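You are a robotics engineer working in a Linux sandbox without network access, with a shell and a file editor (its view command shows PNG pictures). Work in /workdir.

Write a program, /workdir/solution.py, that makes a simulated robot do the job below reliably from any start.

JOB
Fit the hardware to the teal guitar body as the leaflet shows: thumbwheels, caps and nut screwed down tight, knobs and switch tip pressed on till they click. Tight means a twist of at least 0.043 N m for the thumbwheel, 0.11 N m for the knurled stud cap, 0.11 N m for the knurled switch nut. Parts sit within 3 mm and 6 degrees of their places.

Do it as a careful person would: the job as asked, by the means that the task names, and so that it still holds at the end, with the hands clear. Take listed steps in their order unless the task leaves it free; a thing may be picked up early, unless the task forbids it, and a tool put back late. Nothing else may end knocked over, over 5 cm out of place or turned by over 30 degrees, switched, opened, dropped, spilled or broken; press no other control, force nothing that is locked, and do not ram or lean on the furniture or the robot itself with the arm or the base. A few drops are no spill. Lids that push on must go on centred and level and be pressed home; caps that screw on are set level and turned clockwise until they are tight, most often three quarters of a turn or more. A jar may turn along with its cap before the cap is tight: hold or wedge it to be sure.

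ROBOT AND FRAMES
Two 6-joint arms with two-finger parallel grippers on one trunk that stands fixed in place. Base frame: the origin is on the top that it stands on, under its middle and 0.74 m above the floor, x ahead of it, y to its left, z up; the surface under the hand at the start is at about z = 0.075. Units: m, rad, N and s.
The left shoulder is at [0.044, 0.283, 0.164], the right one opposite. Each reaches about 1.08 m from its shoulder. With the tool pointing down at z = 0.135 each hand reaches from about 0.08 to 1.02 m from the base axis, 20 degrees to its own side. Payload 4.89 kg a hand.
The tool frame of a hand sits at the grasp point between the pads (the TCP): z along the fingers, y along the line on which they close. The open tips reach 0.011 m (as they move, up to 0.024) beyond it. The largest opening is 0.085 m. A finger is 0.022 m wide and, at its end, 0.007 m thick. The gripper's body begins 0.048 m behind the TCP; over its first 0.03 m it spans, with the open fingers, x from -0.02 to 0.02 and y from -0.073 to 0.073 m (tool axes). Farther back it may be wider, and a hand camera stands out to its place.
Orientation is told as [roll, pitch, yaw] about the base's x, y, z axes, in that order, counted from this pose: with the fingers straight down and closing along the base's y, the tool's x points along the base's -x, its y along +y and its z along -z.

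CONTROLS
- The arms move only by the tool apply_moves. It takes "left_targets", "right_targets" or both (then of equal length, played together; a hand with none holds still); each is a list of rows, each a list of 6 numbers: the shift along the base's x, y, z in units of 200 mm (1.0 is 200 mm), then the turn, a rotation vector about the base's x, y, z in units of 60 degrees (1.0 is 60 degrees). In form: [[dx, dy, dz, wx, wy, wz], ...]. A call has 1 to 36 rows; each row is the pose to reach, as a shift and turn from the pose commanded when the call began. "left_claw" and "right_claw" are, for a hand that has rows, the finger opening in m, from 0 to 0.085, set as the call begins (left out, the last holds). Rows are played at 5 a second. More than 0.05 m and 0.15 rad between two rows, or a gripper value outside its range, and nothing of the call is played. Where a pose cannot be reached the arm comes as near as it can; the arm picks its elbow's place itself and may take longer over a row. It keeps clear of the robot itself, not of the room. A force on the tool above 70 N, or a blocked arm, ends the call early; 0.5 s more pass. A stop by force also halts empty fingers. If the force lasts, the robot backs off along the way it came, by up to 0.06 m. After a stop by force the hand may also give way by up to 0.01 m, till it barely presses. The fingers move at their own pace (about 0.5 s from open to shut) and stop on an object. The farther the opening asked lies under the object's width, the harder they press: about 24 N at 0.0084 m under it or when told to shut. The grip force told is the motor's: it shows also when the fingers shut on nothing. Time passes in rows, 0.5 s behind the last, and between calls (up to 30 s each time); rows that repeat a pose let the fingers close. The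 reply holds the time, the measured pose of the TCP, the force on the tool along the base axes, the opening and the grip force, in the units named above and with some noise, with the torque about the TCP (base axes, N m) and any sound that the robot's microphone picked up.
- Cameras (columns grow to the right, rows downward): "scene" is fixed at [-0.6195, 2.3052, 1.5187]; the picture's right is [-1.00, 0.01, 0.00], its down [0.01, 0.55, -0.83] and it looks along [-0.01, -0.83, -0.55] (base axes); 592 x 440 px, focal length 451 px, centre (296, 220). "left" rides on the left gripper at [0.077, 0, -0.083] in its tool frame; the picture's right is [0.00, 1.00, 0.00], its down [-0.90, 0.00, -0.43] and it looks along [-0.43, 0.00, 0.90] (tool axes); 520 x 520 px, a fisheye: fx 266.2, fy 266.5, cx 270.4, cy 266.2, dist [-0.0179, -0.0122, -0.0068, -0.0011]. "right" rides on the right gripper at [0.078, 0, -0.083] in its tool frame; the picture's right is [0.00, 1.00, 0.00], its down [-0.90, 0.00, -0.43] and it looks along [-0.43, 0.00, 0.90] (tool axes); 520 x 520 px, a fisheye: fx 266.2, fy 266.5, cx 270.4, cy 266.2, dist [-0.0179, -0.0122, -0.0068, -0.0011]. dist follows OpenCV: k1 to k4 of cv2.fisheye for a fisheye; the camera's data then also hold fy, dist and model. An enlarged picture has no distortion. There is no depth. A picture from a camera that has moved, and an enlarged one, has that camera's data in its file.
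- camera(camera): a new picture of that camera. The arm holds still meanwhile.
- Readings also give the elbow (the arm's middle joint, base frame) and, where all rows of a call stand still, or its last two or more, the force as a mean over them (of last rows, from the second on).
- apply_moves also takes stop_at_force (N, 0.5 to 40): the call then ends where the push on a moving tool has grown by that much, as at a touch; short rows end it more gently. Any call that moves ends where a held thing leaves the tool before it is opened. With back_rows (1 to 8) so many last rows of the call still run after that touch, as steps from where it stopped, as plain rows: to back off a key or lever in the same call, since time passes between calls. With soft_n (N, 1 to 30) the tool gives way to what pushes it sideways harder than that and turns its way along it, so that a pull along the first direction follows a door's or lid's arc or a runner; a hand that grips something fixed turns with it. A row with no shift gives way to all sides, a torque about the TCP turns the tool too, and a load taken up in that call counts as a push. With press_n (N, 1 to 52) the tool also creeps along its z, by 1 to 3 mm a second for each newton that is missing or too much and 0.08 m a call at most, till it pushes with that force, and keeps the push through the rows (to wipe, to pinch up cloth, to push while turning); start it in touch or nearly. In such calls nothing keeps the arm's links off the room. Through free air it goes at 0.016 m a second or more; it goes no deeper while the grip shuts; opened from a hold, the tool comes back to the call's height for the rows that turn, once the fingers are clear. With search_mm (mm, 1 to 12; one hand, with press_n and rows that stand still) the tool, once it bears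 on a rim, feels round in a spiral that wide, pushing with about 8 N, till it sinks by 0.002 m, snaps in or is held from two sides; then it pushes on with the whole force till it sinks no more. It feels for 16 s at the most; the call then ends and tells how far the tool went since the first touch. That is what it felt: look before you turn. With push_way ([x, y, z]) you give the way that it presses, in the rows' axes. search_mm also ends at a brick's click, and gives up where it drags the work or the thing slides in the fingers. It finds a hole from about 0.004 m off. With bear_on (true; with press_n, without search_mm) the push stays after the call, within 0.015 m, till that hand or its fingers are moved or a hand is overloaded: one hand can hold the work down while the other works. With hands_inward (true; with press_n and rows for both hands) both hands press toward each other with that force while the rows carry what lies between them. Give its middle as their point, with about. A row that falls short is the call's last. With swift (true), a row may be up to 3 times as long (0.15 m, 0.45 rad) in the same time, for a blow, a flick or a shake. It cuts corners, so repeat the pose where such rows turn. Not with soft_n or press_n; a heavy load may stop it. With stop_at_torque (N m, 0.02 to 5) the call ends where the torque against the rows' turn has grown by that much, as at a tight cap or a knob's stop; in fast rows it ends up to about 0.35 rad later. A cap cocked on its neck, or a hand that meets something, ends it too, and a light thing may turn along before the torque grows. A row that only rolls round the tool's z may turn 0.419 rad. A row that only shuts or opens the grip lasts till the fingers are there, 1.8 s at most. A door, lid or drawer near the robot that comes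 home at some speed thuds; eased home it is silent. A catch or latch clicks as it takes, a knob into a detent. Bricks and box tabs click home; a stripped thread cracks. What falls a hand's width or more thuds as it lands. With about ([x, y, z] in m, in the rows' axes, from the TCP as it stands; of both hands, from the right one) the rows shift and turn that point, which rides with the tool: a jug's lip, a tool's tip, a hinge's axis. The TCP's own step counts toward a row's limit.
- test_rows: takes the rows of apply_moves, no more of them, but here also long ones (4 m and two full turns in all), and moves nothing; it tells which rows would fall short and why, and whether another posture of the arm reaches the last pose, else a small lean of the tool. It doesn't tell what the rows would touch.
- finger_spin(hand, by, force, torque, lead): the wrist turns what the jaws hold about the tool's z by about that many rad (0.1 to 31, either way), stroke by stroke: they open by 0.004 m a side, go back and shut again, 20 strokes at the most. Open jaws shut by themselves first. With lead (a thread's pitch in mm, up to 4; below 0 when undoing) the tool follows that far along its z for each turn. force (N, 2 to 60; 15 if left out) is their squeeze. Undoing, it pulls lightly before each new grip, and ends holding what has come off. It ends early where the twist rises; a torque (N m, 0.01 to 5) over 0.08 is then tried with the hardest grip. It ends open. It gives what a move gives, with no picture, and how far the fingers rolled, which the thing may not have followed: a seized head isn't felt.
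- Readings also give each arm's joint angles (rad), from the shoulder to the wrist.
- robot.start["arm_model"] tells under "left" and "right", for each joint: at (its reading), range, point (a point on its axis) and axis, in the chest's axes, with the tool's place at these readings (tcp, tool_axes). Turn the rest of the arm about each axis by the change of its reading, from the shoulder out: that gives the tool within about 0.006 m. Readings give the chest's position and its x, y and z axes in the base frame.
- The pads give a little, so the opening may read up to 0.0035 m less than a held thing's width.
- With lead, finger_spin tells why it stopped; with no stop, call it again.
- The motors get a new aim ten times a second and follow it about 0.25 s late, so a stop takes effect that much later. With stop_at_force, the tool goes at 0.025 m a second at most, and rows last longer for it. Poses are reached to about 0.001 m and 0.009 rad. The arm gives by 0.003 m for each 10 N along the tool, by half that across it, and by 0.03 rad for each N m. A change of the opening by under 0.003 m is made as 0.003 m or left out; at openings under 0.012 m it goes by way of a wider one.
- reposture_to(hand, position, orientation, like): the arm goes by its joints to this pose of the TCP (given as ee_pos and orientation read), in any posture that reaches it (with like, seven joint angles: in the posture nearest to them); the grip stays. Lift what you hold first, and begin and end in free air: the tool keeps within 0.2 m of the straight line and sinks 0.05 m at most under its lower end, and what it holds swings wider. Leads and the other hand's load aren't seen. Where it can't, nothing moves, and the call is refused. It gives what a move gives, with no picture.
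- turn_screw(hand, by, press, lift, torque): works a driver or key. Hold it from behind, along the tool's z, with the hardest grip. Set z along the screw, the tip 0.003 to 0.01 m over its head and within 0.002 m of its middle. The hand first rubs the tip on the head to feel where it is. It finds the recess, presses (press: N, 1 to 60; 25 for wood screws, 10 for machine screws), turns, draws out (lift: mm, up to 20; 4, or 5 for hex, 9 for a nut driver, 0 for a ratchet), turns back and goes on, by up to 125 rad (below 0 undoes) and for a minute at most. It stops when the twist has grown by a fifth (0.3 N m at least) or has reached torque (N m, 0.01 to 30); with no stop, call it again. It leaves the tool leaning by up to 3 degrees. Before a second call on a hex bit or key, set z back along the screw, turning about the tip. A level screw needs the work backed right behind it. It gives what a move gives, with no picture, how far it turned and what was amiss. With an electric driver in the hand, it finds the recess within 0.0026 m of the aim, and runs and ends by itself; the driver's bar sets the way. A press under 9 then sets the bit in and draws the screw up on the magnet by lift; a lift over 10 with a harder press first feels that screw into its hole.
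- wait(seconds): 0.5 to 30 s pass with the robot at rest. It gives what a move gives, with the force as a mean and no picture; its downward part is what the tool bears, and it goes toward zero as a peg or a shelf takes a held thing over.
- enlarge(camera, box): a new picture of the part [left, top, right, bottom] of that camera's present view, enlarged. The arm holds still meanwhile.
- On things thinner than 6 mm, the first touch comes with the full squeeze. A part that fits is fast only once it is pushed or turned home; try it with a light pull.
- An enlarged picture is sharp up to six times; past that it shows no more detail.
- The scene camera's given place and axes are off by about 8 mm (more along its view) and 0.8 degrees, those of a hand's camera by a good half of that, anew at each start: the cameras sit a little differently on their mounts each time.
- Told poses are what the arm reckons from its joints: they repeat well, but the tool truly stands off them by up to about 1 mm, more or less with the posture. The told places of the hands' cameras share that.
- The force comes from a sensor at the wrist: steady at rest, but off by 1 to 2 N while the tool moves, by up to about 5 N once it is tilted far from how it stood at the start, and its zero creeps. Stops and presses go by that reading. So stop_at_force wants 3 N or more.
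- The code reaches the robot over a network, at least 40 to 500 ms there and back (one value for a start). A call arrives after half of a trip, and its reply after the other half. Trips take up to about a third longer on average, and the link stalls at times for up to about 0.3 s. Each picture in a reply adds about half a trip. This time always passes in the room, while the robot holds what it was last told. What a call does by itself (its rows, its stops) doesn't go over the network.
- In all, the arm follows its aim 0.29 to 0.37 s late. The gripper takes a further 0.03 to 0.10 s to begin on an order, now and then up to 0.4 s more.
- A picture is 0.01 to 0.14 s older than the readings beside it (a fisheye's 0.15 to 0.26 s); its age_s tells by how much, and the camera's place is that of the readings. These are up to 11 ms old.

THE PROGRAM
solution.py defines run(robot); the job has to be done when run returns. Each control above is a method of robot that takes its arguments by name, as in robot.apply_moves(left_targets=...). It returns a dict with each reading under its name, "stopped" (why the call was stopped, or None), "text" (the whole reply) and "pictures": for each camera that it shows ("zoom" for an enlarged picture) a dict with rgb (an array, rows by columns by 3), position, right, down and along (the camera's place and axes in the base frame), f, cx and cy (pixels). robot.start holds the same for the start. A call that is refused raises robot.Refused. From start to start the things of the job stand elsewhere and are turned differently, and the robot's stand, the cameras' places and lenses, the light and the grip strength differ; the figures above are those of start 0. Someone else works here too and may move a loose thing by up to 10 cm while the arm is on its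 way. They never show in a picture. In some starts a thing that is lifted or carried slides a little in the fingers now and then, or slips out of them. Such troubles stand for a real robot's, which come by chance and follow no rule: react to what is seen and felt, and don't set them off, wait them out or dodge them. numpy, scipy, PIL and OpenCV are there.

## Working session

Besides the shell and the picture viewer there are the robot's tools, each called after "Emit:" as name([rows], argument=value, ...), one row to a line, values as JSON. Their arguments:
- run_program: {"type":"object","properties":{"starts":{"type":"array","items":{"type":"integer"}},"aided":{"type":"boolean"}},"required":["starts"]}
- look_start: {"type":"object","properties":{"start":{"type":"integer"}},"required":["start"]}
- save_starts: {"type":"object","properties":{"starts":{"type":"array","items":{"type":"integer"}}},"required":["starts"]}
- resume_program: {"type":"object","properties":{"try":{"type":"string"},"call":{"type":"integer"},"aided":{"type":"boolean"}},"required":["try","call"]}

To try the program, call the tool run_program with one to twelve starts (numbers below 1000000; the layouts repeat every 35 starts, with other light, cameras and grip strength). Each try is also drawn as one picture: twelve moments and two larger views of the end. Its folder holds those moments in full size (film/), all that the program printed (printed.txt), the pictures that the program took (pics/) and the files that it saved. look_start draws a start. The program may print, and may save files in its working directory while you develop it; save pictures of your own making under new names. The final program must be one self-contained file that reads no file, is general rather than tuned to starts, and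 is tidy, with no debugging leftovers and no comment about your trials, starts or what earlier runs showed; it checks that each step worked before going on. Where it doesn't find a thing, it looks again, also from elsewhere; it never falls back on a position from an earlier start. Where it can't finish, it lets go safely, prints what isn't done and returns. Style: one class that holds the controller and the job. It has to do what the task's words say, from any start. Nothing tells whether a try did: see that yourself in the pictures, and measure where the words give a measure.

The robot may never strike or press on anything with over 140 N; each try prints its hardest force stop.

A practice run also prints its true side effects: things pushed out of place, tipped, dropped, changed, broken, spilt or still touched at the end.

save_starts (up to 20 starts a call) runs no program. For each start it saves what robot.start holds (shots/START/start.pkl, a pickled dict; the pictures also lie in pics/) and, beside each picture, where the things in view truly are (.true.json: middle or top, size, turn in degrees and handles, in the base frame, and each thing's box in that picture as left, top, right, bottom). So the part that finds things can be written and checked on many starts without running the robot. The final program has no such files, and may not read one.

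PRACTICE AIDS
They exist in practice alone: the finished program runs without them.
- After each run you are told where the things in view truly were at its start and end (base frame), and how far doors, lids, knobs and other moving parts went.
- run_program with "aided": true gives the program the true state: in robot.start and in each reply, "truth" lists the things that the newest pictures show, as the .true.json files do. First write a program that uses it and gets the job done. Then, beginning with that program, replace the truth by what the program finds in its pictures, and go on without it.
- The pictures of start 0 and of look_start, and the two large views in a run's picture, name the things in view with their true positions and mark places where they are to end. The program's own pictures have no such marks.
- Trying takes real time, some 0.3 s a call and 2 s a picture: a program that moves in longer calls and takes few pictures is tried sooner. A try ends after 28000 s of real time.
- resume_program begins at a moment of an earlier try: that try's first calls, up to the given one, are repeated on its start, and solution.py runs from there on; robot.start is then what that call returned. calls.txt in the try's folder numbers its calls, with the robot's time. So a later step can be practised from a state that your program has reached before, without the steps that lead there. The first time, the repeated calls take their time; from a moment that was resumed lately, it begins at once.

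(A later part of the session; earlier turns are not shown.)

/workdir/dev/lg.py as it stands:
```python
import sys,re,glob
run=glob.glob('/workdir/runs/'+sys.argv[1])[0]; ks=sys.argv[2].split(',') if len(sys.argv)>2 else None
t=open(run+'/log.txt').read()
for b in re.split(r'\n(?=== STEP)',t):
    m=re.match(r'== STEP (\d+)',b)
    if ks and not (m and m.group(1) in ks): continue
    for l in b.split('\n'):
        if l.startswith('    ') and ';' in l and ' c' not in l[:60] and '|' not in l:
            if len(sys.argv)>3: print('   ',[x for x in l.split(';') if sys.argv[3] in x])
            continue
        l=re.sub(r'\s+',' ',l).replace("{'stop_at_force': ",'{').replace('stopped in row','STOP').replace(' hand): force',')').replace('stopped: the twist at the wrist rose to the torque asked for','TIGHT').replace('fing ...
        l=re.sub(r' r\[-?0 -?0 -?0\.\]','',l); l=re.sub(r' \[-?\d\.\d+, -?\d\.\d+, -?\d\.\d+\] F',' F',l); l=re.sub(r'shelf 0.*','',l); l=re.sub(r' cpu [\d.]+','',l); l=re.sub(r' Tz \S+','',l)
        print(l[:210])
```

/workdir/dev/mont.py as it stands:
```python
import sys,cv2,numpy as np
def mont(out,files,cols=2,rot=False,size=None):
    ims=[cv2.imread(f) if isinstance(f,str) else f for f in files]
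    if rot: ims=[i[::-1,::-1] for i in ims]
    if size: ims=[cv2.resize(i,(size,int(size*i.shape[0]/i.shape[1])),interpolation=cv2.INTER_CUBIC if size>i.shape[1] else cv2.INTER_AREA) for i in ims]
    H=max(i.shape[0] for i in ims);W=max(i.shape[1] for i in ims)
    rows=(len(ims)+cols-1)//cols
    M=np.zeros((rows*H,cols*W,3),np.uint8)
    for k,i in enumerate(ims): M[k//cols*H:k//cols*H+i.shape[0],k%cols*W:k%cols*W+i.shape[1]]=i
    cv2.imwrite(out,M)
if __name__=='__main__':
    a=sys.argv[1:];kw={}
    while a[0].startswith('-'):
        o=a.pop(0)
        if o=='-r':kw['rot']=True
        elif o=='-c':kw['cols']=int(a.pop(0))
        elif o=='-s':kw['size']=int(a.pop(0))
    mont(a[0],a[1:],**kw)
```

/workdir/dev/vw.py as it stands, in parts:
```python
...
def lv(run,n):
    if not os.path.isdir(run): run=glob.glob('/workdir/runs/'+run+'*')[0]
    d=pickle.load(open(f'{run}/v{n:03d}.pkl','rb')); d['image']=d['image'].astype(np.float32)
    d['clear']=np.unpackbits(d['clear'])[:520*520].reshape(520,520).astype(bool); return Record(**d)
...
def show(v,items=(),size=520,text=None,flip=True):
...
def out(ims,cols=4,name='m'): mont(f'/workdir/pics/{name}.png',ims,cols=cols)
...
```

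```bash
cd /workdir && grep "^R" runs/019_start8/log.txt | sort -t d -k2 | awk '{print}' | cut -c1-150 | sort -k1,3 | head -120 | grep -v NONE | awk '{print}' | sed 's/  */ /g' | head -100; cat dev/layouts.py | head -30
```

```text
R gold knob [ 90.8 -310.9] d101 head 128 tests 16 cr0 shift 0 span 25 tumb 0 [ 90.5 -302.3 28.9] y1.60 t0.75
R gold knob [ 95.2 -289.6] d123 head -4 tests 4 cr0 shift 0 span 25 tumb 0 [ 99.5 -284.5 29.8] y0.87 t0.60
R gold knob [ 97. -312.4] d101 head -38 tests 16 cr0 shift 0 span 25 tumb 0 [ 97.3 -303.8 28.9] y1.53 t0.75
R gold knob [ 110.7 -296.6] d121 head -100 tests 4 cr0 shift 0 span 25 tumb 0 [ 115.5 -292. 29.8] y0.77 t0.60
R gold knob [ 140.1 -340.7] d101 head -165 tests 221 cr1 shift -4 span 25 tumb 0 [ 147.8 -334.2 29.8] y0.70 t0.60
R gold knob [ 143.4 -335.5] d106 head 117 tests 1 cr0 shift 0 span 25 tumb 0 [ 148.1 -330.8 29.8] y0.78 t0.60
R gold knob [ 144.8 -504.2] d107 head 5 tests 1 cr0 shift 0 span 25 tumb 0 [ 149.2 -509.1 29.8] y-0.85 t0.60
R gold knob [ 151.6 -347.5] d104 head 29 tests 1 cr0 shift 0 span 25 tumb 0 [ 157.4 -344.3 29.8] y0.50 t0.60
R gold knob [ 155.9 -337.9] d114 head 69 tests 4 cr0 shift 0 span 25 tumb 0 [ 161.5 -334.3 29.8] y0.57 t0.60
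R gold knob [ 180.5 -368.8] d119 head 48 tests 1 cr0 shift 0 span 25 tumb 0 [ 186.3 -365.5 29.8] y0.52 t0.60
R pickup ring [ 78.6 280. ] d99 head 62 tests 7 cr0 shift 0 span 46 tumb 0 [ 86.8 275.7 24. ] y-0.48 t0.90
R pickup ring [ 78.7 266.5] d111 head -121 tests 4 cr0 shift 0 span 46 tumb 0 [ 84.6 263. 25.2] y-0.53 t0.75
R pickup ring [ 87.2 288.8] d103 head 122 tests 13 cr0 shift -18 span 46 tumb 0 [ 66.2 275.6 25.2] y-2.58 t0.75
R pickup ring [ 93.1 264.9] d115 head -41 tests 1 cr0 shift 0 span 46 tumb 0 [ 90.4 261.7 26. ] y-2.29 t0.60
R pickup ring [129.6 268.7] d119 head 162 tests 1 cr0 shift 0 span 46 tumb 0 [129. 267. 26.1] y-1.89 t0.45
R pickup ring [142.9 286.3] d120 head 149 tests 4 cr0 shift 0 span 46 tumb 0 [139.4 280.4 25.2] y-2.11 t0.75
R pickup ring [150.5 291.7] d107 head -1 tests 1 cr0 shift 0 span 46 tumb 0 [150.5 289.9 26.1] y-1.59 t0.45
R pickup ring [151.9 309.9] d116 head -36 tests 1 cr0 shift 0 span 46 tumb 0 [146.4 302.4 24. ] y-2.20 t0.90
R pickup ring [155.1 551.6] d114 head -48 tests 1 cr0 shift 0 span 46 tumb 0 [156.4 552.9 26.1] y0.74 t0.45
R pickup ring [178.5 499.5] d96 head -101 tests 1 cr0 shift 0 span 46 tumb 0 [182.6 498.7 26. ] y-0.20 t0.60
R pickup ring [189.5 412.1] d105 head 168 tests 73 cr0 shift -34 span 46 tumb 0 [198.9 456.6 22.2] y1.36 t1.05
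R pickup ring [194.8 510.1] d112 head 156 tests 4 cr0 shift 0 span 46 tumb 0 [196.5 513.9 26. ] y1.15 t0.60
R pickup ring [197.3 384.5] d113 head -31 tests 19 cr0 shift 0 span 46 tumb 0 [203.9 395.5 20. ] y1.03 t1.20
R pickup ring [197.8 357.9] d101 head -80 tests 1 cr0 shift 0 span 46 tumb 0 [201.9 358.7 26. ] y0.18 t0.60
R pickup ring [204.5 376.8] d100 head 103 tests 1 cr0 shift 0 span 46 tumb 0 [208.6 377.8 26. ] y0.23 t0.60
R pickup ring [209.4 440.2] d110 head -25 tests 10 cr0 shift 0 span 46 tumb 0 [213.3 448.7 24. ] y1.14 t0.90
R pickup ring [226.2 439.3] d122 head -80 tests 1 cr0 shift 0 span 46 tumb 0 [228. 439.6 26.1] y0.18 t0.45
R saddle bridge [ 97.2 305.7] d106 head 87 tests 37 cr0 shift -18 span 12 tumb 0 [127.4 304. 23.1] y-0.06 t1.05
R saddle bridge [102.5 301.7] d100 head -107 tests 13 cr0 shift 0 span 12 tumb 0 [114.2 298.1 23.1] y-0.29 t1.05
R saddle bridge [112. 299.] d109 head -35 tests 1 cr0 shift 0 span 12 tumb 0 [106.9 291.7 26.7] y-2.18 t0.75
R saddle bridge [119. 281.7] d110 head -6 tests 1 cr0 shift 0 span 12 tumb 0 [118.4 276.5 28.1] y-1.68 t0.45
R saddle bridge [167.4 333.9] d110 head 104 tests 10 cr0 shift 0 span 12 tumb 0 [177.9 336.5 25.2] y0.24 t0.90
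R saddle bridge [178.6 319.4] d118 head 86 tests 4 cr0 shift 0 span 12 tumb 0 [185.4 318.9 27.7] y-0.07 t0.60
R saddle bridge [181.8 340.4] d107 head 22 tests 1 cr0 shift 0 span 12 tumb 0 [184.4 334.1 27.7] y-1.18 t0.60
R saddle bridge [185.4 333.8] d110 head -149 tests 1 cr0 shift 0 span 12 tumb 0 [188.1 329.3 28.1] y-1.02 t0.45
R saddle bridge [185.4 362.3] d95 head -136 tests 1 cr0 shift 0 span 12 tumb 0 [190.2 357.4 27.7] y-0.80 t0.60
R saddle bridge [186.8 502.4] d108 head 142 tests 1 cr0 shift 0 span 12 tumb 0 [190. 506.5 28.1] y0.91 t0.45
R saddle bridge [197.8 428.5] d119 head 29 tests 1 cr0 shift 0 span 12 tumb 0 [202.1 420.8 26.7] y-1.06 t0.75
R saddle bridge [198.1 421.1] d103 head 50 tests 1 cr0 shift 0 span 12 tumb 0 [203.3 416.8 27.7] y-0.69 t0.60
R saddle bridge [199. 383.9] d123 head -167 tests 1 cr0 shift 0 span 12 tumb 0 [201.1 375.3 26.7] y-1.34 t0.75
R saddle bridge [204.9 349.4] d123 head -150 tests 1 cr0 shift 0 span 12 tumb 0 [207.5 344.9 28.1] y-1.06 t0.45
R saddle bridge [206.6 496. ] d122 head -41 tests 1 cr0 shift 0 span 12 tumb 0 [210. 500. 28.1] y0.86 t0.45
R saddle bridge [206.8 397.3] d125 head 140 tests 10 cr0 shift 0 span 12 tumb 0 [213.8 405.5 25.2] y0.87 t0.90
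R saddle bridge [212.3 491.1] d124 head 105 tests 1 cr0 shift 0 span 12 tumb 0 [217.3 492.4 28.1] y0.26 t0.45
R saddle bridge [215.1 387.7] d119 head -134 tests 1 cr0 shift 0 span 12 tumb 0 [218.8 384.1 28.1] y-0.76 t0.45
R silver pickup [ 82.1 279.3] d104 head -25 tests 1 cr0 shift 0 span 36 tumb 0 [ 79.7 274.3 41. ] y-2.01 t0.60
R silver pickup [129.2 276.1] d124 head -108 tests 7 cr0 shift 0 span 36 tumb 0 [136.6 273.7 40.2] y-0.31 t0.75
R silver pickup [149.2 325. ] d110 head -56 tests 4 cr0 shift 0 span 68 tumb 0 [150.3 323.3 35.9] y-0.98 t0.60
R silver pickup [164.1 345.3] d99 head 171 tests 13 cr0 shift 0 span 68 tumb 0 [167.6 344.7 35.6] y-0.16 t0.75
R silver pickup [165.6 537.4] d123 head 145 tests 1 cr0 shift 0 span 36 tumb 0 [167.6 540.3 41.3] y0.95 t0.45
R silver pickup [168.2 354.2] d95 head 1 tests 13 cr0 shift 0 span 68 tumb 0 [171.8 354.3 35.6] y0.02 t0.75
R silver pickup [175.2 467.1] d106 head -156 tests 1 cr0 shift 0 span 68 tumb 0 [177.1 467.9 35.9] y0.41 t0.60
R silver pickup [183.3 383.5] d110 head -10 tests 1 cr0 shift 0 span 68 tumb 0 [185.3 383.2 35.9] y-0.18 t0.60
R silver pickup [184.2 345.6] d116 head 175 tests 1 cr0 shift 0 span 36 tumb 0 [183.6 337.8 40.2] y-1.65 t0.75
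R silver pickup [185.6 360.6] d121 head 150 tests 1 cr0 shift 0 span 68 tumb 0 [187.4 359.5 35.9] y-0.52 t0.60
R silver pickup [186.7 517.4] d125 head -47 tests 1 cr0 shift 0 span 36 tumb 0 [189.3 519.8 41.3] y0.76 t0.45
R silver pickup [192. 486.7] d112 head -111 tests 1 cr0 shift 0 span 36 tumb 0 [197.1 484.7 41. ] y-0.37 t0.60
R silver pickup [192.1 400.4] d99 head -103 tests 1 cr0 shift 0 span 36 tumb 0 [197.5 399.2 41. ] y-0.23 t0.60
R silver pickup [207.8 460. ] d115 head 139 tests 4 cr0 shift 0 span 36 tumb 0 [211.4 464.2 41. ] y0.85 t0.60
R silver pickup [210.5 382.3] d121 head -99 tests 1 cr0 shift 0 span 36 tumb 0 [214.1 381.8 41.3] y-0.15 t0.45
R silver pickup [214.3 425. ] d123 head 150 tests 10 cr0 shift 0 span 36 tumb 0 [219.2 433.7 38.8] y1.05 t0.90
R silver pickup [216.4 422.3] d120 head -103 tests 1 cr0 shift 0 span 36 tumb 0 [219.9 421.5 41.3] y-0.22 t0.45
R stud cap [ 114.1 -318. ] d108 head 150 tests 103 cr0 shift 0 span 16 tumb 0 [ 120.6 -306.8 24.6] y1.04 t1.05
R stud cap [ 136.5 -331.5] d109 head -154 tests 16 cr0 shift 0 span 16 tumb 0 [ 142.8 -325.3 28.2] y0.77 t0.75
R stud cap [ 158.1 -348.3] d114 head -111 tests 4 cr0 shift 0 span 16 tumb 0 [ 163.4 -344.8 29.2] y0.57 t0.60
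R stud cap [ 159.2 -373.3] d102 head 13 tests 34 cr0 shift 0 span 16 tumb 0 [ 170.3 -366.8 24.6] y0.53 t1.05
R stud cap [ 165.8 -387.9] d103 head 142 tests 1 cr0 shift 0 span 16 tumb 0 [ 173. -383. 28.2] y0.60 t0.75
R stud cap [ 178.3 -375.6] d119 head 141 tests 1 cr0 shift 0 span 16 tumb 0 [ 183.6 -372.2 29.2] y0.58 t0.60
R switch tip [ 99.3 -293.3] d125 head 47 tests 1 cr0 shift 0 span 10 tumb 1 [ 85.7 -280.8 22.3] y2.40 t1.05
R switch tip [ 150.6 -515.3] d123 head -154 tests 1 cr0 shift 0 span 10 tumb 0 [ 153.4 -521.1 26.9] y-1.12 t0.60
R switch tip [ 156.1 -489. ] d110 head 38 tests 1 cr0 shift 0 span 10 tumb 0 [ 160.1 -494.1 26.9] y-0.91 t0.60
R switch tip [ 165.2 -399.7] d98 head 128 tests 46 cr1 shift -4 span 10 tumb 0 [ 178.1 -389.6 22.3] y0.67 t1.05
R switch tip [ 168.5 -385.6] d105 head -41 tests 1 cr0 shift 0 span 10 tumb 1 [ 180.7 -371.7 22.3] y0.85 t1.05
R switch tip [ 184. -458.1] d121 head 97 tests 13 cr1 shift 0 span 15 tumb 0 [ 185.7 -470.8 22.3] y-1.44 t1.05
R tailpiece [ 70.9 292.7] d119 head -86 tests 65 cr0 shift -34 span 18 tumb 0 [ 25. 289.1 24.6] y-3.06 t1.05
R tailpiece [ 81.2 258. ] d112 head -177 tests 1 cr0 shift 0 span 18 tumb 0 [ 81.5 252.7 29.6] y-1.51 t0.45
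R tailpiece [ 84.5 291.6] d119 head -92 tests 31 cr0 shift -18 span 18 tumb 0 [114.5 290.6 24.6] y-0.03 t1.05
R tailpiece [133.5 270.4] d117 head 4 tests 1 cr0 shift 0 span 18 tumb 0 [133.8 265.1 29.6] y-1.51 t0.45
R tailpiece [148. 315.9] d113 head -77 tests 13 cr0 shift 0 span 18 tumb 0 [159.7 318.6 24.6] y0.22 t1.05
R tailpiece [154.9 547.1] d109 head 122 tests 1 cr0 shift 0 span 18 tumb 0 [159.4 550. 29.6] y0.55 t0.45
R tailpiece [155.2 521. ] d100 head -179 tests 4 cr0 shift 0 span 18 tumb 0 [155.1 529.8 28.2] y1.58 t0.75
R tailpiece [163.7 311.3] d99 head -132 tests 1 cr0 shift 0 span 18 tumb 0 [167.7 307.7 29.6] y-0.73 t0.45
R tailpiece [166.1 360.5] d112 head 159 tests 40 cr0 shift -34 span 18 tumb 0 [149.9 318.8 26.7] y-1.94 t0.90
R tailpiece [167.5 368.2] d106 head -10 tests 25 cr0 shift -18 span 18 tumb 0 [162.4 338.6 24.6] y-1.74 t1.05
R tailpiece [170.1 469.4] d108 head 9 tests 46 cr0 shift -18 span 18 tumb 0 [165.3 499. 22. ] y1.73 t1.20
R tailpiece [175.4 312.7] d106 head 49 tests 1 cr0 shift 0 span 18 tumb 0 [179.4 309.1 29.6] y-0.72 t0.45
R tailpiece [178.5 405.2] d97 head 21 tests 16 cr0 shift -18 span 18 tumb 0 [188. 380.1 28.2] y-1.21 t0.75
R tailpiece [178.8 312.6] d115 head -166 tests 1 cr0 shift 0 span 18 tumb 0 [180.1 307.4 29.6] y-1.33 t0.45
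R tailpiece [180.7 482.5] d112 head 179 tests 13 cr0 shift 0 span 18 tumb 0 [180.8 494.5 24.6] y1.56 t1.05
R tailpiece [188.6 372.8] d101 head -158 tests 1 cr0 shift 0 span 18 tumb 0 [191.3 366.4 29.2] y-1.18 t0.60
R tailpiece [191. 346.1] d111 head -76 tests 4 cr0 shift 0 span 18 tumb 0 [199.6 348.2 28.2] y0.24 t0.75
R tailpiece [193.1 416.4] d100 head 140 tests 7 cr0 shift 0 span 18 tumb 0 [200. 424.6 26.7] y0.87 t0.90
R tailpiece [193.3 473.3] d118 head -129 tests 1 cr0 shift 0 span 18 tumb 0 [200.2 467.7 28.2] y-0.68 t0.75
R tailpiece [198.6 410.9] d97 head -133 tests 1 cr0 shift 0 span 18 tumb 0 [203.7 406.2 29.2] y-0.74 t0.60
R tailpiece [200.8 361.6] d101 head -105 tests 1 cr0 shift 0 span 18 tumb 0 [206. 360.3 29.6] y-0.26 t0.45
R tailpiece [209.1 397.9] d100 head -80 tests 1 cr0 shift 0 span 18 tumb 0 [214.4 398.8 29.6] y0.17 t0.45
R tailpiece [213.3 447.7] d106 head 124 tests 4 cr0 shift 0 span 18 tumb 0 [219. 451.6 29.2] y0.60 t0.60
R tailpiece [216.1 485.2] d118 head -50 tests 1 cr0 shift 0 span 18 tumb 0 [220.3 488.6 29.6] y0.69 t0.45
R tailpiece [224.2 385. ] d124 head -138 tests 1 cr0 shift 0 span 18 tumb 0 [227.8 381. 29.6] y-0.84 t0.45

LAY={0: ((0.45, 0.066), [0.532, -0.297, -105.0], [('black pickup', 0.215, 0.44, 68.0), ('pickup ring', 0.477, 0.458, 74.0), ('silver pickup', 0.589, 0.342, 129.0), ('pickup ring', 0.438, 0.347, -140.0), ('saddle bridge', 0.235, 0.267, -88.0), ('tailpiece', 0.151, 0.082, 93.0), ('switch plate', 0.511, -0.26, -105.0), ('thumbwheel', 0.569, -0.276, -105.0), ('stud cap', 0.4, -0.269, 9.0), ('thumbwheel', 0.553, -0.334, -105.0), ('stud cap', 0.237, 0.041, -17.0), ('switch nut', 0.495, -0.318, -105.0), ('switch tip', 0.158, -0.152, 130.0), ('gold knob', 0.38, -0.222, -37.0), ('gold knob', 0.231, -0.099, -31.0), ('black knob', 0.269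, -0.239, 102.0)]), 1: ((0.45, 0.066), [0.519, -0.2785, -92.0], [('black pickup', 0.521, 0.33, -61.0), ('pickup ring', 0.352, 0.455, -137.0), ('silver pickup', 0.4, 0.335, 132.0), ('pickup ring', 0.161, 0.076, 88.0), ('saddle bridge', 0.243, 0.358, 155.0), ('tailpiece', 0.558, 0.519, 11.0), ('switch plate', 0.49, -0.248, -92.0), ('thumbwheel', 0.55, -0.249, -92.0), ('stud cap', 0.19, -0.098, 93.0), ('thumbwheel', 0.548, -0.309, -92.0), ('stud cap', 0.319, -0.204, 89.0), ('switch nut', 0.488, -0.308, -92.0), ('switch tip', 0.403, -0.367, 36.0), ('gold knob', 0.137, -0.212, -38.0), ('gold knob', 0.187, -0.044, -162.0), ('black knob', 0.248, -0.104, 21.0)]), 2: ((0.45, 0.066), [0.5368, -0.261, -101.0], [('black pickup', 0.421, 0.377, -53.0), ('pickup ring', 0.461, 0.476, 130.0), ('silver pickup', 0.546, 0.373, -84.0), ('pickup ring', 0.219, 0.248, 167.0), ('saddle bridge', 0.226, 0.086, 175.0), ('tailpiece', 0.306, 0.436, -155.0), ('switch plate', 0.513, -0.226, -101.0), ('thumbwheel', 0.572, -0.237, -101.0), ('stud cap', 0.242, -0.179, 130.0), ('thumbwheel', 0.56, -0.296, -101.0), ('stud cap', 0.427, -0.32, 103.0), ('switch nut', 0.502, -0.285, -101.0), ('switch tip', 0.172, -0.115, -52.0), ('gold knob', 0.26, -0.409, 50.0), ('gold knob', 0.598, -0.363, -99.0), ('black knob', 0.246, -0.068, -178.0)]), 3: ((0.45, 0.066), [0.5035, -0.3025, -74.0], [('black pickup', 0.448, 0.465, 72.0), ('pickup ring', 0.211, 0.307, -157.0), ('silver pickup', 0.591, 0.331, 172.0), ('pickup ring', 0.462, 0.343, -120.0), ('saddle bridge', 0.2, 0.467, 144.0), ('tailpiece', 0.329, 0.345, 101.0), ('switch plate', 0.466, -0.282, -74.0), ('thumbwheel', 0.524, -0.265, -74.0), ('stud cap', 0.337, -0.303, 91.0), ('thumbwheel', 0.541, -0.323, -74.0), ('stud cap', 0.363, -0.194, -171.0), ('switch nut', 0.483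, -0.34, -74.0), ('switch tip', 0.219, -0.169, -86.0), ('gold knob', 0.32, -0.209, 172.0), ('gold knob', 0.388, -0.318, 140.0), ('black knob', 0.379, -0.267, -153.0)]), 4: ((0.45, 0.066), [0.4805, -0.2778, -68.0], [('black pickup', 0.569, 0.324, -95.0), ('pickup ring', 0.406, 0.325, -101.0), ('silver pickup', 0.504, 0.429, 152.0), ('pickup ring', 0.28, 0.395, 12.0), ('saddle bridge', 0.43, 0.491, 19.0), ('tailpiece', 0.181, 0.334, -20.0), ('switch plate', 0.441, -0.261, -68.0), ('thumbwheel', 0.497, -0.239, -68.0), ('stud cap', 0.254, -0.173, -70.0), ('thumbwheel', 0.52, -0.294, -68.0), ('stud cap', 0.173, -0.03, 104.0), ('switch nut', 0.464, -0.317, -68.0), ('switch tip', 0.233, -0.218, 163.0), ('gold knob', 0.278, -0.333, -130.0), ('gold knob', 0.135, -0.182, -2.0), ('black knob', 0.591, -0.343, 7.0)]), 5: ((0.4, 0.016), [0.502, -0.308, -88.0], [('black pickup', 0.313, 0.432, -134.0), ('pickup ring', 0.231, 0.284, 101.0), ('silver pickup', 0.475, 0.329, 70.0), ('pickup ring', 0.385, 0.329, 6.0), ('saddle bridge', 0.193, 0.191, 17.0), ('tailpiece', 0.081, 0.237, 25.0), ('switch plate', 0.471, -0.279, -88.0), ('thumbwheel', 0.531, -0.277, -88.0), ('stud cap', 0.528, -0.402, 179.0), ('thumbwheel', 0.533, -0.337, -88.0), ('stud cap', 0.294, -0.392, 23.0), ('switch nut', 0.473, -0.339, -88.0), ('switch tip', 0.4, -0.352, 57.0), ('gold knob', 0.33, -0.269, -118.0), ('gold knob', 0.309, -0.327, -106.0), ('black knob', 0.122, -0.18, -115.0)]), 6: ((0.4, 0.016), [0.5148, -0.327, -88.0], [('black pickup', 0.425, 0.354, -117.0), ('pickup ring', 0.417, 0.269, -91.0), ('silver pickup', 0.257, 0.404, -103.0), ('pickup ring', 0.319, 0.297, -171.0), ('saddle bridge', 0.199, 0.178, -145.0), ('tailpiece', 0.145, 0.05, 120.0), ('switch plate', 0.484, -0.298, -88.0), ('thumbwheel', 0.544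, -0.296, -88.0), ('stud cap', 0.31, -0.254, -37.0), ('thumbwheel', 0.545, -0.356, -88.0), ('stud cap', 0.284, -0.337, -35.0), ('switch nut', 0.486, -0.358, -88.0), ('switch tip', 0.38, -0.281, 35.0), ('gold knob', 0.21, -0.102, 179.0), ('gold knob', 0.351, -0.365, 34.0), ('black knob', 0.146, -0.168, -20.0)]), 7: ((0.45, 0.066), [0.54, -0.265, -90.0], [('black pickup', 0.383, 0.471, -167.0), ('pickup ring', 0.363, 0.328, 3.0), ('silver pickup', 0.563, 0.339, -89.0), ('pickup ring', 0.466, 0.334, 2.0), ('saddle bridge', 0.526, 0.453, 53.0), ('tailpiece', 0.169, 0.39, -173.0), ('switch plate', 0.51, -0.235, -90.0), ('thumbwheel', 0.57, -0.235, -90.0), ('stud cap', 0.196, -0.017, 148.0), ('thumbwheel', 0.57, -0.295, -90.0), ('stud cap', 0.344, -0.21, -74.0), ('switch nut', 0.51, -0.295, -90.0), ('switch tip', 0.431, -0.216, -99.0), ('gold knob', 0.319, -0.331, -128.0), ('gold knob', 0.383, -0.362, -22.0), ('black knob', 0.243, -0.078, -154.0)]), 8: ((0.4, 0.016), [0.5035, -0.3352, -95.0], [('black pickup', 0.403, 0.283, -88.0), ('pickup ring', 0.451, 0.444, 41.0), ('silver pickup', 0.504, 0.337, -138.0), ('pickup ring', 0.332, 0.419, -5.0), ('saddle bridge', 0.293, 0.295, -61.0), ('switch plate', 0.476, -0.303, -95.0), ('thumbwheel', 0.536, -0.308, -95.0), ('stud cap', 0.255, -0.415, 177.0), ('thumbwheel', 0.531, -0.368, -95.0), ('stud cap', 0.445, -0.425, 95.0), ('switch nut', 0.471, -0.362, -95.0), ('switch tip', 0.37, -0.323, -157.0), ('gold knob', 0.246, -0.307, -39.0), ('gold knob', 0.187, -0.131, 66.0), ('black knob', 0.321, -0.249, -35.0), ('black knob', 0.277, -0.358, 2.0), ('tailpiece', 0.102, 0.284, 154.0)]), 9: ((0.45, 0.066), [0.5392, -0.3083, -82.0], [('black pickup', 0.364, 0.478, -83.0), ('pickup ring', 0.229, 0.321, -59.0), ('silver pickup', 0.573, 0.348, 64.0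), ('pickup ring', 0.383, 0.374, -79.0), ('saddle bridge', 0.409, 0.296, 78.0), ('switch plate', 0.505, -0.283, -82.0), ('thumbwheel', 0.565, -0.274, -82.0), ('stud cap', 0.377, -0.266, -178.0), ('thumbwheel', 0.573, -0.334, -82.0), ('switch nut', 0.514, -0.342, -82.0), ('switch tip', 0.429, -0.188, 111.0), ('black knob', 0.166, -0.132, 16.0), ('black knob', 0.263, -0.349, -147.0), ('tailpiece', 0.12, 0.131, 0.0), ('stud cap', 0.162, -0.255, -138.0), ('gold knob', 0.113, -0.215, -14.0), ('gold knob', 0.172, -0.311, -12.0)]), 10: ((0.4, 0.016), [0.506, -0.3468, -92.0], [('pickup ring', 0.172, 0.057, 179.0), ('silver pickup', 0.53, 0.336, -96.0), ('pickup ring', 0.312, 0.284, 86.0), ('saddle bridge', 0.16, 0.33, -13.0), ('tailpiece', 0.457, 0.443, 101.0), ('switch plate', 0.477, -0.316, -92.0), ('thumbwheel', 0.537, -0.318, -92.0), ('stud cap', 0.213, -0.06, 0.0), ('thumbwheel', 0.535, -0.377, -92.0), ('stud cap', 0.239, -0.302, 44.0), ('switch nut', 0.475, -0.376, -92.0), ('switch tip', 0.194, -0.256, -4.0), ('gold knob', 0.162, -0.135, -165.0), ('gold knob', 0.1, -0.114, -161.0), ('black knob', 0.401, -0.292, -86.0), ('black knob', 0.293, -0.267, 17.0)]), 11: ((0.4, 0.115), [0.512, -0.1905, -90.0], [('black pickup', 0.491, 0.356, 80.0), ('pickup ring', 0.369, 0.537, 130.0), ('silver pickup', 0.472, 0.502, 143.0), ('pickup ring', 0.364, 0.417, -55.0), ('saddle bridge', 0.207, 0.409, -97.0), ('tailpiece', 0.272, 0.53, -169.0), ('switch plate', 0.482, -0.161, -90.0), ('thumbwheel', 0.542, -0.16, -90.0), ('stud cap', 0.117, 0.086, 98.0), ('thumbwheel', 0.542, -0.22, -90.0), ('stud cap', 0.141, -0.268, 84.0), ('switch nut', 0.482, -0.221, -90.0), ('switch tip', 0.404, -0.148, 111.0), ('gold knob', 0.313, -0.235, -69.0), ('gold knob', 0.274, -0.186, -122.0), ('black knob', 0.116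, -0.123, -4.0)]), 12: ((0.45, 0.066), [0.5432, -0.2598, -95.0], [('black pickup', 0.228, 0.274, -5.0), ('pickup ring', 0.444, 0.353, 68.0), ('silver pickup', 0.568, 0.333, 83.0), ('pickup ring', 0.269, 0.459, 31.0), ('saddle bridge', 0.488, 0.468, 178.0), ('tailpiece', 0.565, 0.486, -104.0), ('switch plate', 0.516, -0.227, -95.0), ('thumbwheel', 0.576, -0.233, -95.0), ('stud cap', 0.192, -0.052, -93.0), ('thumbwheel', 0.57, -0.292, -95.0), ('stud cap', 0.403, -0.26, 28.0), ('switch nut', 0.511, -0.287, -95.0), ('switch tip', 0.209, 0.106, 139.0), ('gold knob', 0.146, -0.128, -172.0), ('gold knob', 0.26, -0.204, 43.0), ('black knob', 0.19, -0.258, 74.0)]), 13: ((0.4, 0.016), [0.374, -0.3, -94.0], [('black pickup', 0.435, 0.294, 32.0), ('pickup ring', 0.129, 0.08, -24.0), ('silver pickup', 0.423, 0.419, -45.0), ('pickup ring', 0.306, 0.401, 9.0), ('saddle bridge', 0.293, 0.263, -104.0), ('tailpiece', 0.213, 0.367, -161.0), ('switch plate', 0.346, -0.268, -94.0), ('thumbwheel', 0.406, -0.272, -94.0), ('thumbwheel', 0.402, -0.332, -94.0), ('stud cap', 0.375, -0.39, 53.0), ('switch nut', 0.342, -0.328, -94.0), ('switch tip', 0.463, -0.271, 126.0), ('gold knob', 0.177, -0.338, 92.0), ('gold knob', 0.228, -0.312, 99.0), ('black knob', 0.141, -0.136, -160.0), ('black knob', 0.171, -0.262, 170.0)]), 14: ((0.45, 0.066), [0.5552, -0.2565, -86.0], [('black pickup', 0.475, 0.313, -114.0), ('pickup ring', 0.459, 0.495, -37.0), ('silver pickup', 0.571, 0.481, 176.0), ('pickup ring', 0.52, 0.389, 102.0), ('saddle bridge', 0.218, 0.33, 3.0), ('tailpiece', 0.298, 0.459, 20.0), ('switch plate', 0.523, -0.229, -86.0), ('thumbwheel', 0.583, -0.224, -86.0), ('stud cap', 0.171, -0.097, 135.0), ('thumbwheel', 0.587, -0.284, -86.0), ('stud cap', 0.59, -0.357, 87.0), ('switch nut', 0.528, -0.289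, -86.0), ('switch tip', 0.366, -0.237, 11.0), ('gold knob', 0.17, -0.198, -158.0), ('gold knob', 0.402, -0.289, 101.0), ('black knob', 0.221, -0.364, 174.0)]), 15: ((0.4, 0.115), [0.4355, -0.2208, -104.0], [('black pickup', 0.475, 0.439, 89.0), ('pickup ring', 0.269, 0.387, 91.0), ('silver pickup', 0.474, 0.546, 91.0), ('pickup ring', 0.361, 0.49, 28.0), ('saddle bridge', 0.132, 0.27, -79.0), ('tailpiece', 0.184, 0.516, 170.0), ('switch plate', 0.414, -0.184, -104.0), ('thumbwheel', 0.472, -0.199, -104.0), ('thumbwheel', 0.457, -0.257, -104.0), ('stud cap', 0.236, -0.253, -127.0), ('switch nut', 0.399, -0.243, -104.0), ('switch tip', 0.171, -0.05, 97.0), ('gold knob', 0.307, -0.265, -51.0), ('gold knob', 0.316, -0.17, 12.0), ('black knob', 0.184, -0.227, -31.0)]), 16: ((0.45, 0.266), [0.548, -0.054, -92.0], [('black pickup', 0.237, 0.655, -117.0), ('pickup ring', 0.183, 0.491, 86.0), ('silver pickup', 0.554, 0.579, -71.0), ('pickup ring', 0.45, 0.697, -74.0), ('saddle bridge', 0.202, 0.357, 111.0), ('tailpiece', 0.404, 0.565, 16.0), ('switch plate', 0.519, -0.023, -92.0), ('thumbwheel', 0.579, -0.025, -92.0), ('stud cap', 0.17, 0.051, 16.0), ('thumbwheel', 0.577, -0.085, -92.0), ('stud cap', 0.397, -0.09, 72.0), ('switch nut', 0.517, -0.083, -92.0), ('switch tip', 0.39, -0.035, -106.0), ('gold knob', 0.583, -0.155, 104.0), ('gold knob', 0.401, 0.005, 22.0), ('black knob', 0.467, -0.17, -2.0)]), 17: ((0.45, 0.066), [0.5418, -0.2655, -71.0], [('black pickup', 0.554, 0.391, 158.0), ('pickup ring', 0.217, 0.173, 62.0), ('silver pickup', 0.536, 0.479, 55.0), ('pickup ring', 0.422, 0.412, -2.0), ('saddle bridge', 0.271, 0.32, 101.0), ('tailpiece', 0.208, 0.472, 161.0), ('switch plate', 0.504, -0.247, -71.0), ('thumbwheel', 0.56, -0.227, -71.0), ('stud cap', 0.276, -0.271, 88.0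), ('thumbwheel', 0.58, -0.284, -71.0), ('stud cap', 0.151, -0.082, 14.0), ('switch nut', 0.523, -0.304, -71.0), ('switch tip', 0.254, 0.086, -79.0), ('gold knob', 0.2, -0.337, -155.0), ('gold knob', 0.384, -0.23, 103.0), ('black knob', 0.381, -0.277, -11.0)]), 18: ((0.45, 0.066), [0.567, -0.278, -90.0], [('black pickup', 0.592, 0.408, 17.0), ('pickup ring', 0.332, 0.433, 101.0), ('silver pickup', 0.24, 0.209, 22.0), ('pickup ring', 0.467, 0.474, 3.0), ('saddle bridge', 0.465, 0.347, -42.0), ('tailpiece', 0.217, 0.306, -125.0), ('switch plate', 0.537, -0.248, -90.0), ('thumbwheel', 0.597, -0.248, -90.0), ('thumbwheel', 0.597, -0.308, -90.0), ('stud cap', 0.441, -0.191, -101.0), ('switch nut', 0.537, -0.308, -90.0), ('switch tip', 0.427, -0.224, -6.0), ('gold knob', 0.376, -0.263, -160.0), ('gold knob', 0.398, -0.359, 37.0)]), 19: ((0.45, 0.066), [0.556, -0.2818, -96.0], [('black pickup', 0.546, 0.37, 31.0), ('pickup ring', 0.545, 0.494, -14.0), ('silver pickup', 0.409, 0.331, 18.0), ('pickup ring', 0.205, 0.408, -62.0), ('saddle bridge', 0.189, 0.286, -155.0), ('tailpiece', 0.226, 0.128, -179.0), ('switch plate', 0.529, -0.249, -96.0), ('thumbwheel', 0.589, -0.255, -96.0), ('stud cap', 0.36, -0.252, 11.0), ('thumbwheel', 0.583, -0.315, -96.0), ('stud cap', 0.239, -0.218, 84.0), ('switch nut', 0.523, -0.308, -96.0), ('switch tip', 0.431, -0.23, 22.0), ('gold knob', 0.377, -0.322, -85.0), ('gold knob', 0.176, -0.061, 131.0), ('black knob', 0.247, 0.007, -41.0)])}
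```

```bash
cd /workdir && python3 dev/lg.py 019_start7 2 tail | head -70
```

```text
== STEP 2 tailpiece call 197 t678
 go left [172.5 360.2 26.7] y-1.43 t0.90 gap 30 room 30.0 tests 20 ["left hand would fall short: row 5, 6 (row 5: the arm would meet the robot's body; short by 0.019 m and 0.0 rad; no clear posture reaches the 
 sight v36 tailpiece upright True [168.7 390.2 0.] r[0 0 7.3] d [0.2 1.5] q ['0.99']
 goal [172.3 361.7 42.7] c224 t696 [173. 358.5 45.2] F [2.2, 3.3, 2.5] gap 29.3 g0 | left hand out of reach, approached as far as the arm can: row 2 (row 2: the arm would meet the robot's body; short by 0.004 m
 {5} goal [172.3 361.7 26.7] c225 t698 [173. 358.6 42.1] F [2.6, 2.5, 2.2] gap 29.3 g0 | left hand out of reach, approached as far as the arm can: row 4 (row 4: the arm would meet the robot's body; short by 0.0
>>> Trying again: the left arm did not get where it was sent.
body True [449.3 65.4 42.4] r[0 -0.1 -89.8] q0.93
stock v46 
    [' tailpiece [ 540 -264    5] 0.45']
 go right [540.6 -264.1 32.2] y0.80 t0.00 gap 30 room 3.8 tests 1 
 sight v47 tailpiece upright False [540.6 -264.1 5.] r[0 0 136.] d [0 0.] q ['0.36']
stock v49 
    [' tailpiece [ 540 -266    5] 0.32']
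>>> Trying again: the tailpiece is not where it was seen.
 go right [540.7 -266.1 32.2] y0.80 t0.00 gap 30 room 4.7 tests 1 
 sight v50 tailpiece upright False [540.7 -266.1 5.] r[0 0 136.] d [0 0.] q ['0.43']
stock v52 
    [' tailpiece [ 541 -265    5] 0.22']
>>> Trying again: the tailpiece is not where it was seen.
 go right [541.2 -265.1 32.2] y0.80 t0.00 gap 30 room 4.5 tests 1 
 sight v53 tailpiece upright False [541.2 -265.1 5.] r[0 0 136.] d [0 0.] q ['0.37']
stock v55 
    [' tailpiece [ 540 -265    5] 0.09']
>>> Trying again: the tailpiece is not where it was seen.
 go right [540.7 -265.2 32.2] y0.80 t0.00 gap 25 room 5.5 tests 1 
 sight v56 tailpiece upright False [540.7 -265.2 5.] r[0 0 136.] d [0 0.] q ['0.40']
stock v58 
    [' tailpiece [ 540 -265    5] -0.04']
>>> Trying again: the tailpiece is not where it was seen.
 go right [540.9 -265.5 32.2] y0.80 t0.00 gap 30 room 4.5 tests 1 
 sight v59 tailpiece upright False [540.9 -265.5 5.] r[0 0 136.] d [0 0.] q ['0.35']
stock v61 
    [' tailpiece [ 541 -265    5] -0.13']
>>> Trying again: the tailpiece is not where it was seen.
 go right [541.3 -265.3 32.2] y0.80 t0.00 gap 30 room 4.6 tests 1 
 sight v62 tailpiece upright False [541.3 -265.3 5.] r[0 0 136.] d [0 0.] q ['0.39']
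stock v64 
    [' tailpiece [ 541 -265    5] -0.29']
>>> Trying again: the tailpiece is not where it was seen.
 go right [541.4 -265.4 32.2] y0.80 t0.00 gap 30 room 5.3 tests 1 
 sight v65 tailpiece upright False [541.4 -265.4 5.] r[0 0 136.] d [0 0.] q ['0.38']
stock v67 
    [' tailpiece [ 541 -265    5] -0.40']
>>> Trying again: the tailpiece is not where it was seen.
 go right [541.4 -265. 32.2] y0.80 t0.00 gap 30 room 4.8 tests 1 
 sight v68 tailpiece upright False [541.4 -265. 5.] r[0 0 136.] d [0 0.] q ['0.39']
stock v70 
    [' tailpiece [ 541 -265    5] -0.53']
>>> Trying again: the tailpiece is not where it was seen.
 go right [541.2 -265.9 32.2] y0.80 t0.00 gap 30 room 5.0 tests 1 
 sight v71 tailpiece upright False [541.2 -265.9 5.] r[0 0 136.] d [0 0.] q ['0.37']
stock v73 
    [' tailpiece [ 541 -265    5] -0.62']
>>> Trying again: the tailpiece is not where it was seen.
 go right [541.2 -265.8 32.2] y0.80 t0.00 gap 30 room 4.6 tests 1 
 sight v74 tailpiece upright False [541.2 -265.8 5.] r[0 0 136.] d [0 0.] q ['0.37']
stock v76 
    [' tailpiece [ 540 -265    5] -0.74']
>>> Trying again: the tailpiece is not where it was seen.
 go right [540.5 -265.1 32.2] y0.80 t0.00 gap 30 room 4.1 tests 1 
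 sight v77 tailpiece upright False [540.5 -265.1 5.] r[0 0 136.] d [0 0.] q ['0.41']
stock v79 
    [' tailpiece [ 541 -266    5] -0.86']
>>> Trying again: the tailpiece is not where it was seen.
>>> Stopping: the tailpiece could not be fitted.
>>> Not done: tailpiece, saddle bridge, stud cap, stud cap, silver pickup, black pickup, pickup ring, pickup ring, switch plate, switch nut, switch tip, gold knob, gold knob, black knob, black knob.
```

```bash
cd /workdir/dev && python3 -c "
from vw import *
out([show(lv('019_start7',n),size=390) for n in (36,37,38,39,40,41,42,47)],cols=4)
" && python3 lg.py 019_start15 2,3 bridge | head -60
```

```text
== STEP 2 tailpiece call 234 t817
 go left [184.2 524.5 28.2] y1.43 t0.75 gap 30 room 30.0 tests 8 ["left hand would fall short: row 5, 6 (row 5: the arm would meet the robot's body; short by 0.007 m and 0.0 rad; no clear posture reaches the la
 sight v45 tailpiece upright True [186.5 515.6 0.] r[0 0 173.1] d [3.5 -0.2] q ['0.64']
 go left [187.5 524.4 28.2] y1.45 t0.75 gap 30 room 30.0 tests 7 ["left hand would fall short: row 4, 5 (row 4: the arm would meet the robot's body; short by 0.007 m and 0.0 rad; no clear posture reaches the la
 sight v46 tailpiece upright True [184.3 516.2 0.] r[0 0 169.6] d [-2.2 0.7] q ['0.84']
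 {5} goal [185.9 524.9 28.2] c260 t850 [185.6 525.1 27.9] F [-0.3, -0.4, -0.1] gap 29.1 g0 | 
 shut goal [185.9 524.9 28.2] c261 t852 [185.6 525.2 28.] F [-0.9, -0.3, 0.1] gap 17.9 g21 | 
 held v47 [-12.5 -0.4 26.6] d [0.2 -0.2 0.] r[0 0 -0.2] q0.83
 {14} goal [185.9 524.9 44.2] c263 t855 [185.6 525.3 43.8] F [-0.4, 0.0, -1.3] gap 17.9 g22 | 
 put_down
 go left [204.5 -132.5 28.] y-1.08 t0.75 gap 25 room 30.0 tests 2 ["left hand would fall short: row 2, 3, 4, 5, 6 (row 2: the arm would meet the robot's body; short by 0.136 m and 0.489 rad; another posture of 
 {3.5} goal [204.5 -132.5 26.] c271 t874 [204.2 -132.6 28.] F [0.2, -2.4, 3.5] gap 17.9 g22 | STOP 15 (left)
 go right [200 -124.8 27.2] y2.06 t0.00 gap 30 room 30.0 tests 2 
 sight v48 tailpiece upright True [200 -124.5 0.] r[0 0 28.3] d [0 0.2] q ['1.00']
 {5} goal [200 -124.5 27.2] c284 t905 [200.2 -124.4 27.3] F [0.4, -0.1, 0.4] gap 29.9 g0 | 
 shut goal [200 -124.5 27.2] c285 t907 [200.2 -124.4 27.3] F [-0.2, 0.1, 0.9] gap 17.9 g22 | 
 held v49 [-0.2 -0.1 27.3] d [0.3 0.3 0.] q0.60
 {14} goal [200 -124.5 43.2] c287 t910 [199.8 -124.7 43.4] F [0.2, 0.3, -1.4] gap 17.9 g22 | 
 go right [349.2 215.3 71.6] y0.00 t-0.00 gap 25 room 7.8 tests 1 
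 held v50 [-0.5 0 27.2] d [-0.1 0.3 0.1] r[0.7 0 0.1] q0.91
 site v51 [348.5 214.9 42.] r[0 0 -89.8] d [-0.9 -0.3] coarse [-0.9 -0.3] q0.79
 {4} goal [348.3 215. 69.6] c295 t925 [348.2 214.7 88.2] F [0.4, 0.1, -1.0] gap 17.9 g22 | STOP 9 (right)
 {'press_n': 7, 'search_mm': 3, 'push_way': [0, 0, -1]} goal [348.3 215. 88.2] c296 t932 [350 215.2 71.5] F [0.2, 0.0, 1.2] gap 17.9 g22 | the right tool went since the first touch: [0.0018, 0.0001, -0.0001] ST
 held v52 [-0.5 -0.1 27.2] d [0 0.3 0.1] r[0.7 0 0.2] q0.91
 go right [348.5 214.9 83.5] y0.00 t0.00 gap 25 room 19.8 tests 1 
 shut goal [348.5 214.9 105.7] c303 t943 [349.2 214.7 105.7] F [0.7, -0.3, 0.4] gap 0.0 g18 | 
 {4} goal [348.5 214.9 79.] c304 t950 [348.8 214.6 83.1] F [0.3, 0.2, 1.2] gap 0.0 g18 | STOP 31 (right)
 gauge tailpiece 4N foot 1.8
== STEP 3 saddle bridge call 305 t952
 go left [100.3 264.1 20.5] y-2.97 t1.20 gap 24 room 24.0 tests 57 ["left hand would fall short: row 4, 5 (row 4: the arm would meet the robot's body; short by 0.03 m and 0.0 rad; no clear posture reaches the l
 sight v53 saddle bridge upright True [132.4 270.3 0.] r[0 0 100.8] d [2.2 0.9] q ['1.00']
 {5} goal [102.6 264.6 20.5] c371 t1002 [102.5 264.7 20.4] F [2.2, -3.1, 3.2] gap 24.4 g0 | 
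 shut goal [102.6 264.6 20.5] c372 t1004 [102.4 264.6 20.5] F [2.6, -3.0, 2.9] gap 12.7 g22 | 
 held v54 [-8.1 -0.1 35.8] d [0.1 0.1 -0.] r[0 0 0.1] q0.94
 {14} goal [102.6 264.6 36.5] c374 t1006 [102.2 264.8 37.4] F [2.2, -3.7, 1.6] gap 12.7 g22 | 
 put_down
 go left NONE tests 5 ["left hand would fall short: row 2, 3, 4, 5, 6 (row 2: the arm would meet the robot's body; short by 0.056 m and 0.314 rad; another posture of the arm reaches the last pose)"]
>>> Trying again: there is no room to put the saddle bridge down.
 go left NONE tests 1 ["left hand would fall short: row 2, 3, 4, 5 (row 2: the arm would meet the robot's body; short by 0.037 m and 0.035 rad; no clear posture reaches the last pose from here; it does with the
 put_down
 go left NONE tests 5 ["left hand would fall short: row 2, 3, 4, 5, 6 (row 2: the arm would meet the robot's body; short by 0.056 m and 0.314 rad; another posture of the arm reaches the last pose)"]
>>> Trying again: there is no room to put the saddle bridge down.
 put_down
 go left NONE tests 5 ["left hand would fall short: row 2, 3, 4 (row 2: the arm would meet the robot's body; short by 0.213 m and 0.087 rad; no clear posture reaches the last pose from here; it does with the to
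>>> Trying again: there is no room to put the saddle bridge down.
 go left NONE tests 1 ["left hand would fall short: row 2, 3, 4, 5 (row 2: the arm would meet the robot's body; short by 0.037 m and 0.035 rad; no clear posture reaches the last pose from here; it does with the
 put_down
 go left NONE tests 5 ["left hand would fall short: row 2, 3, 4 (row 2: the arm would meet the robot's body; short by 0.262 m and 0.209 rad; no clear posture reaches the last pose from here; it does with the to
>>> Trying again: there is no room to put the saddle bridge down.
 go left NONE tests 1 ["left hand would fall short: row 2, 3, 4, 5 (row 2: the arm would meet the robot's body; short by 0.037 m and 0.035 rad; no clear posture reaches the last pose from here; it does with the
 put_down
 go left NONE tests 5 ["left hand would fall short: row 2, 3, 4, 5, 6 (row 2: the arm would meet the robot's body; short by 0.056 m and 0.314 rad; another posture of the arm reaches the last pose)"]
>>> Trying again: there is no room to put the saddle bridge down.
 put_down
 go left NONE tests 5 ["left hand would fall short: row 2, 3, 4 (row 2: the arm would meet the robot's body; short by 0.213 m and 0.087 rad; no clear posture reaches the last pose from here; it does with the to
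>>> Trying again: there is no room to put the saddle bridge down.
 go left NONE tests 1 ["left hand would fall short: row 2, 3, 4, 5 (row 2: the arm would meet the robot's body; short by 0.037 m and 0.035 rad; no clear posture reaches the last pose from here; it does with the
 put_down
 go left NONE tests 5 ["left hand would fall short: row 2, 3, 4 (row 2: the arm would meet the robot's body; short by 0.274 m and 0.175 rad; no clear posture reaches the last pose from here; it does with the to
>>> Trying again: there is no room to put the saddle bridge down.Exception ignored on flushing sys.stdout:
BrokenPipeError: [Errno 32] Broken pipe
```

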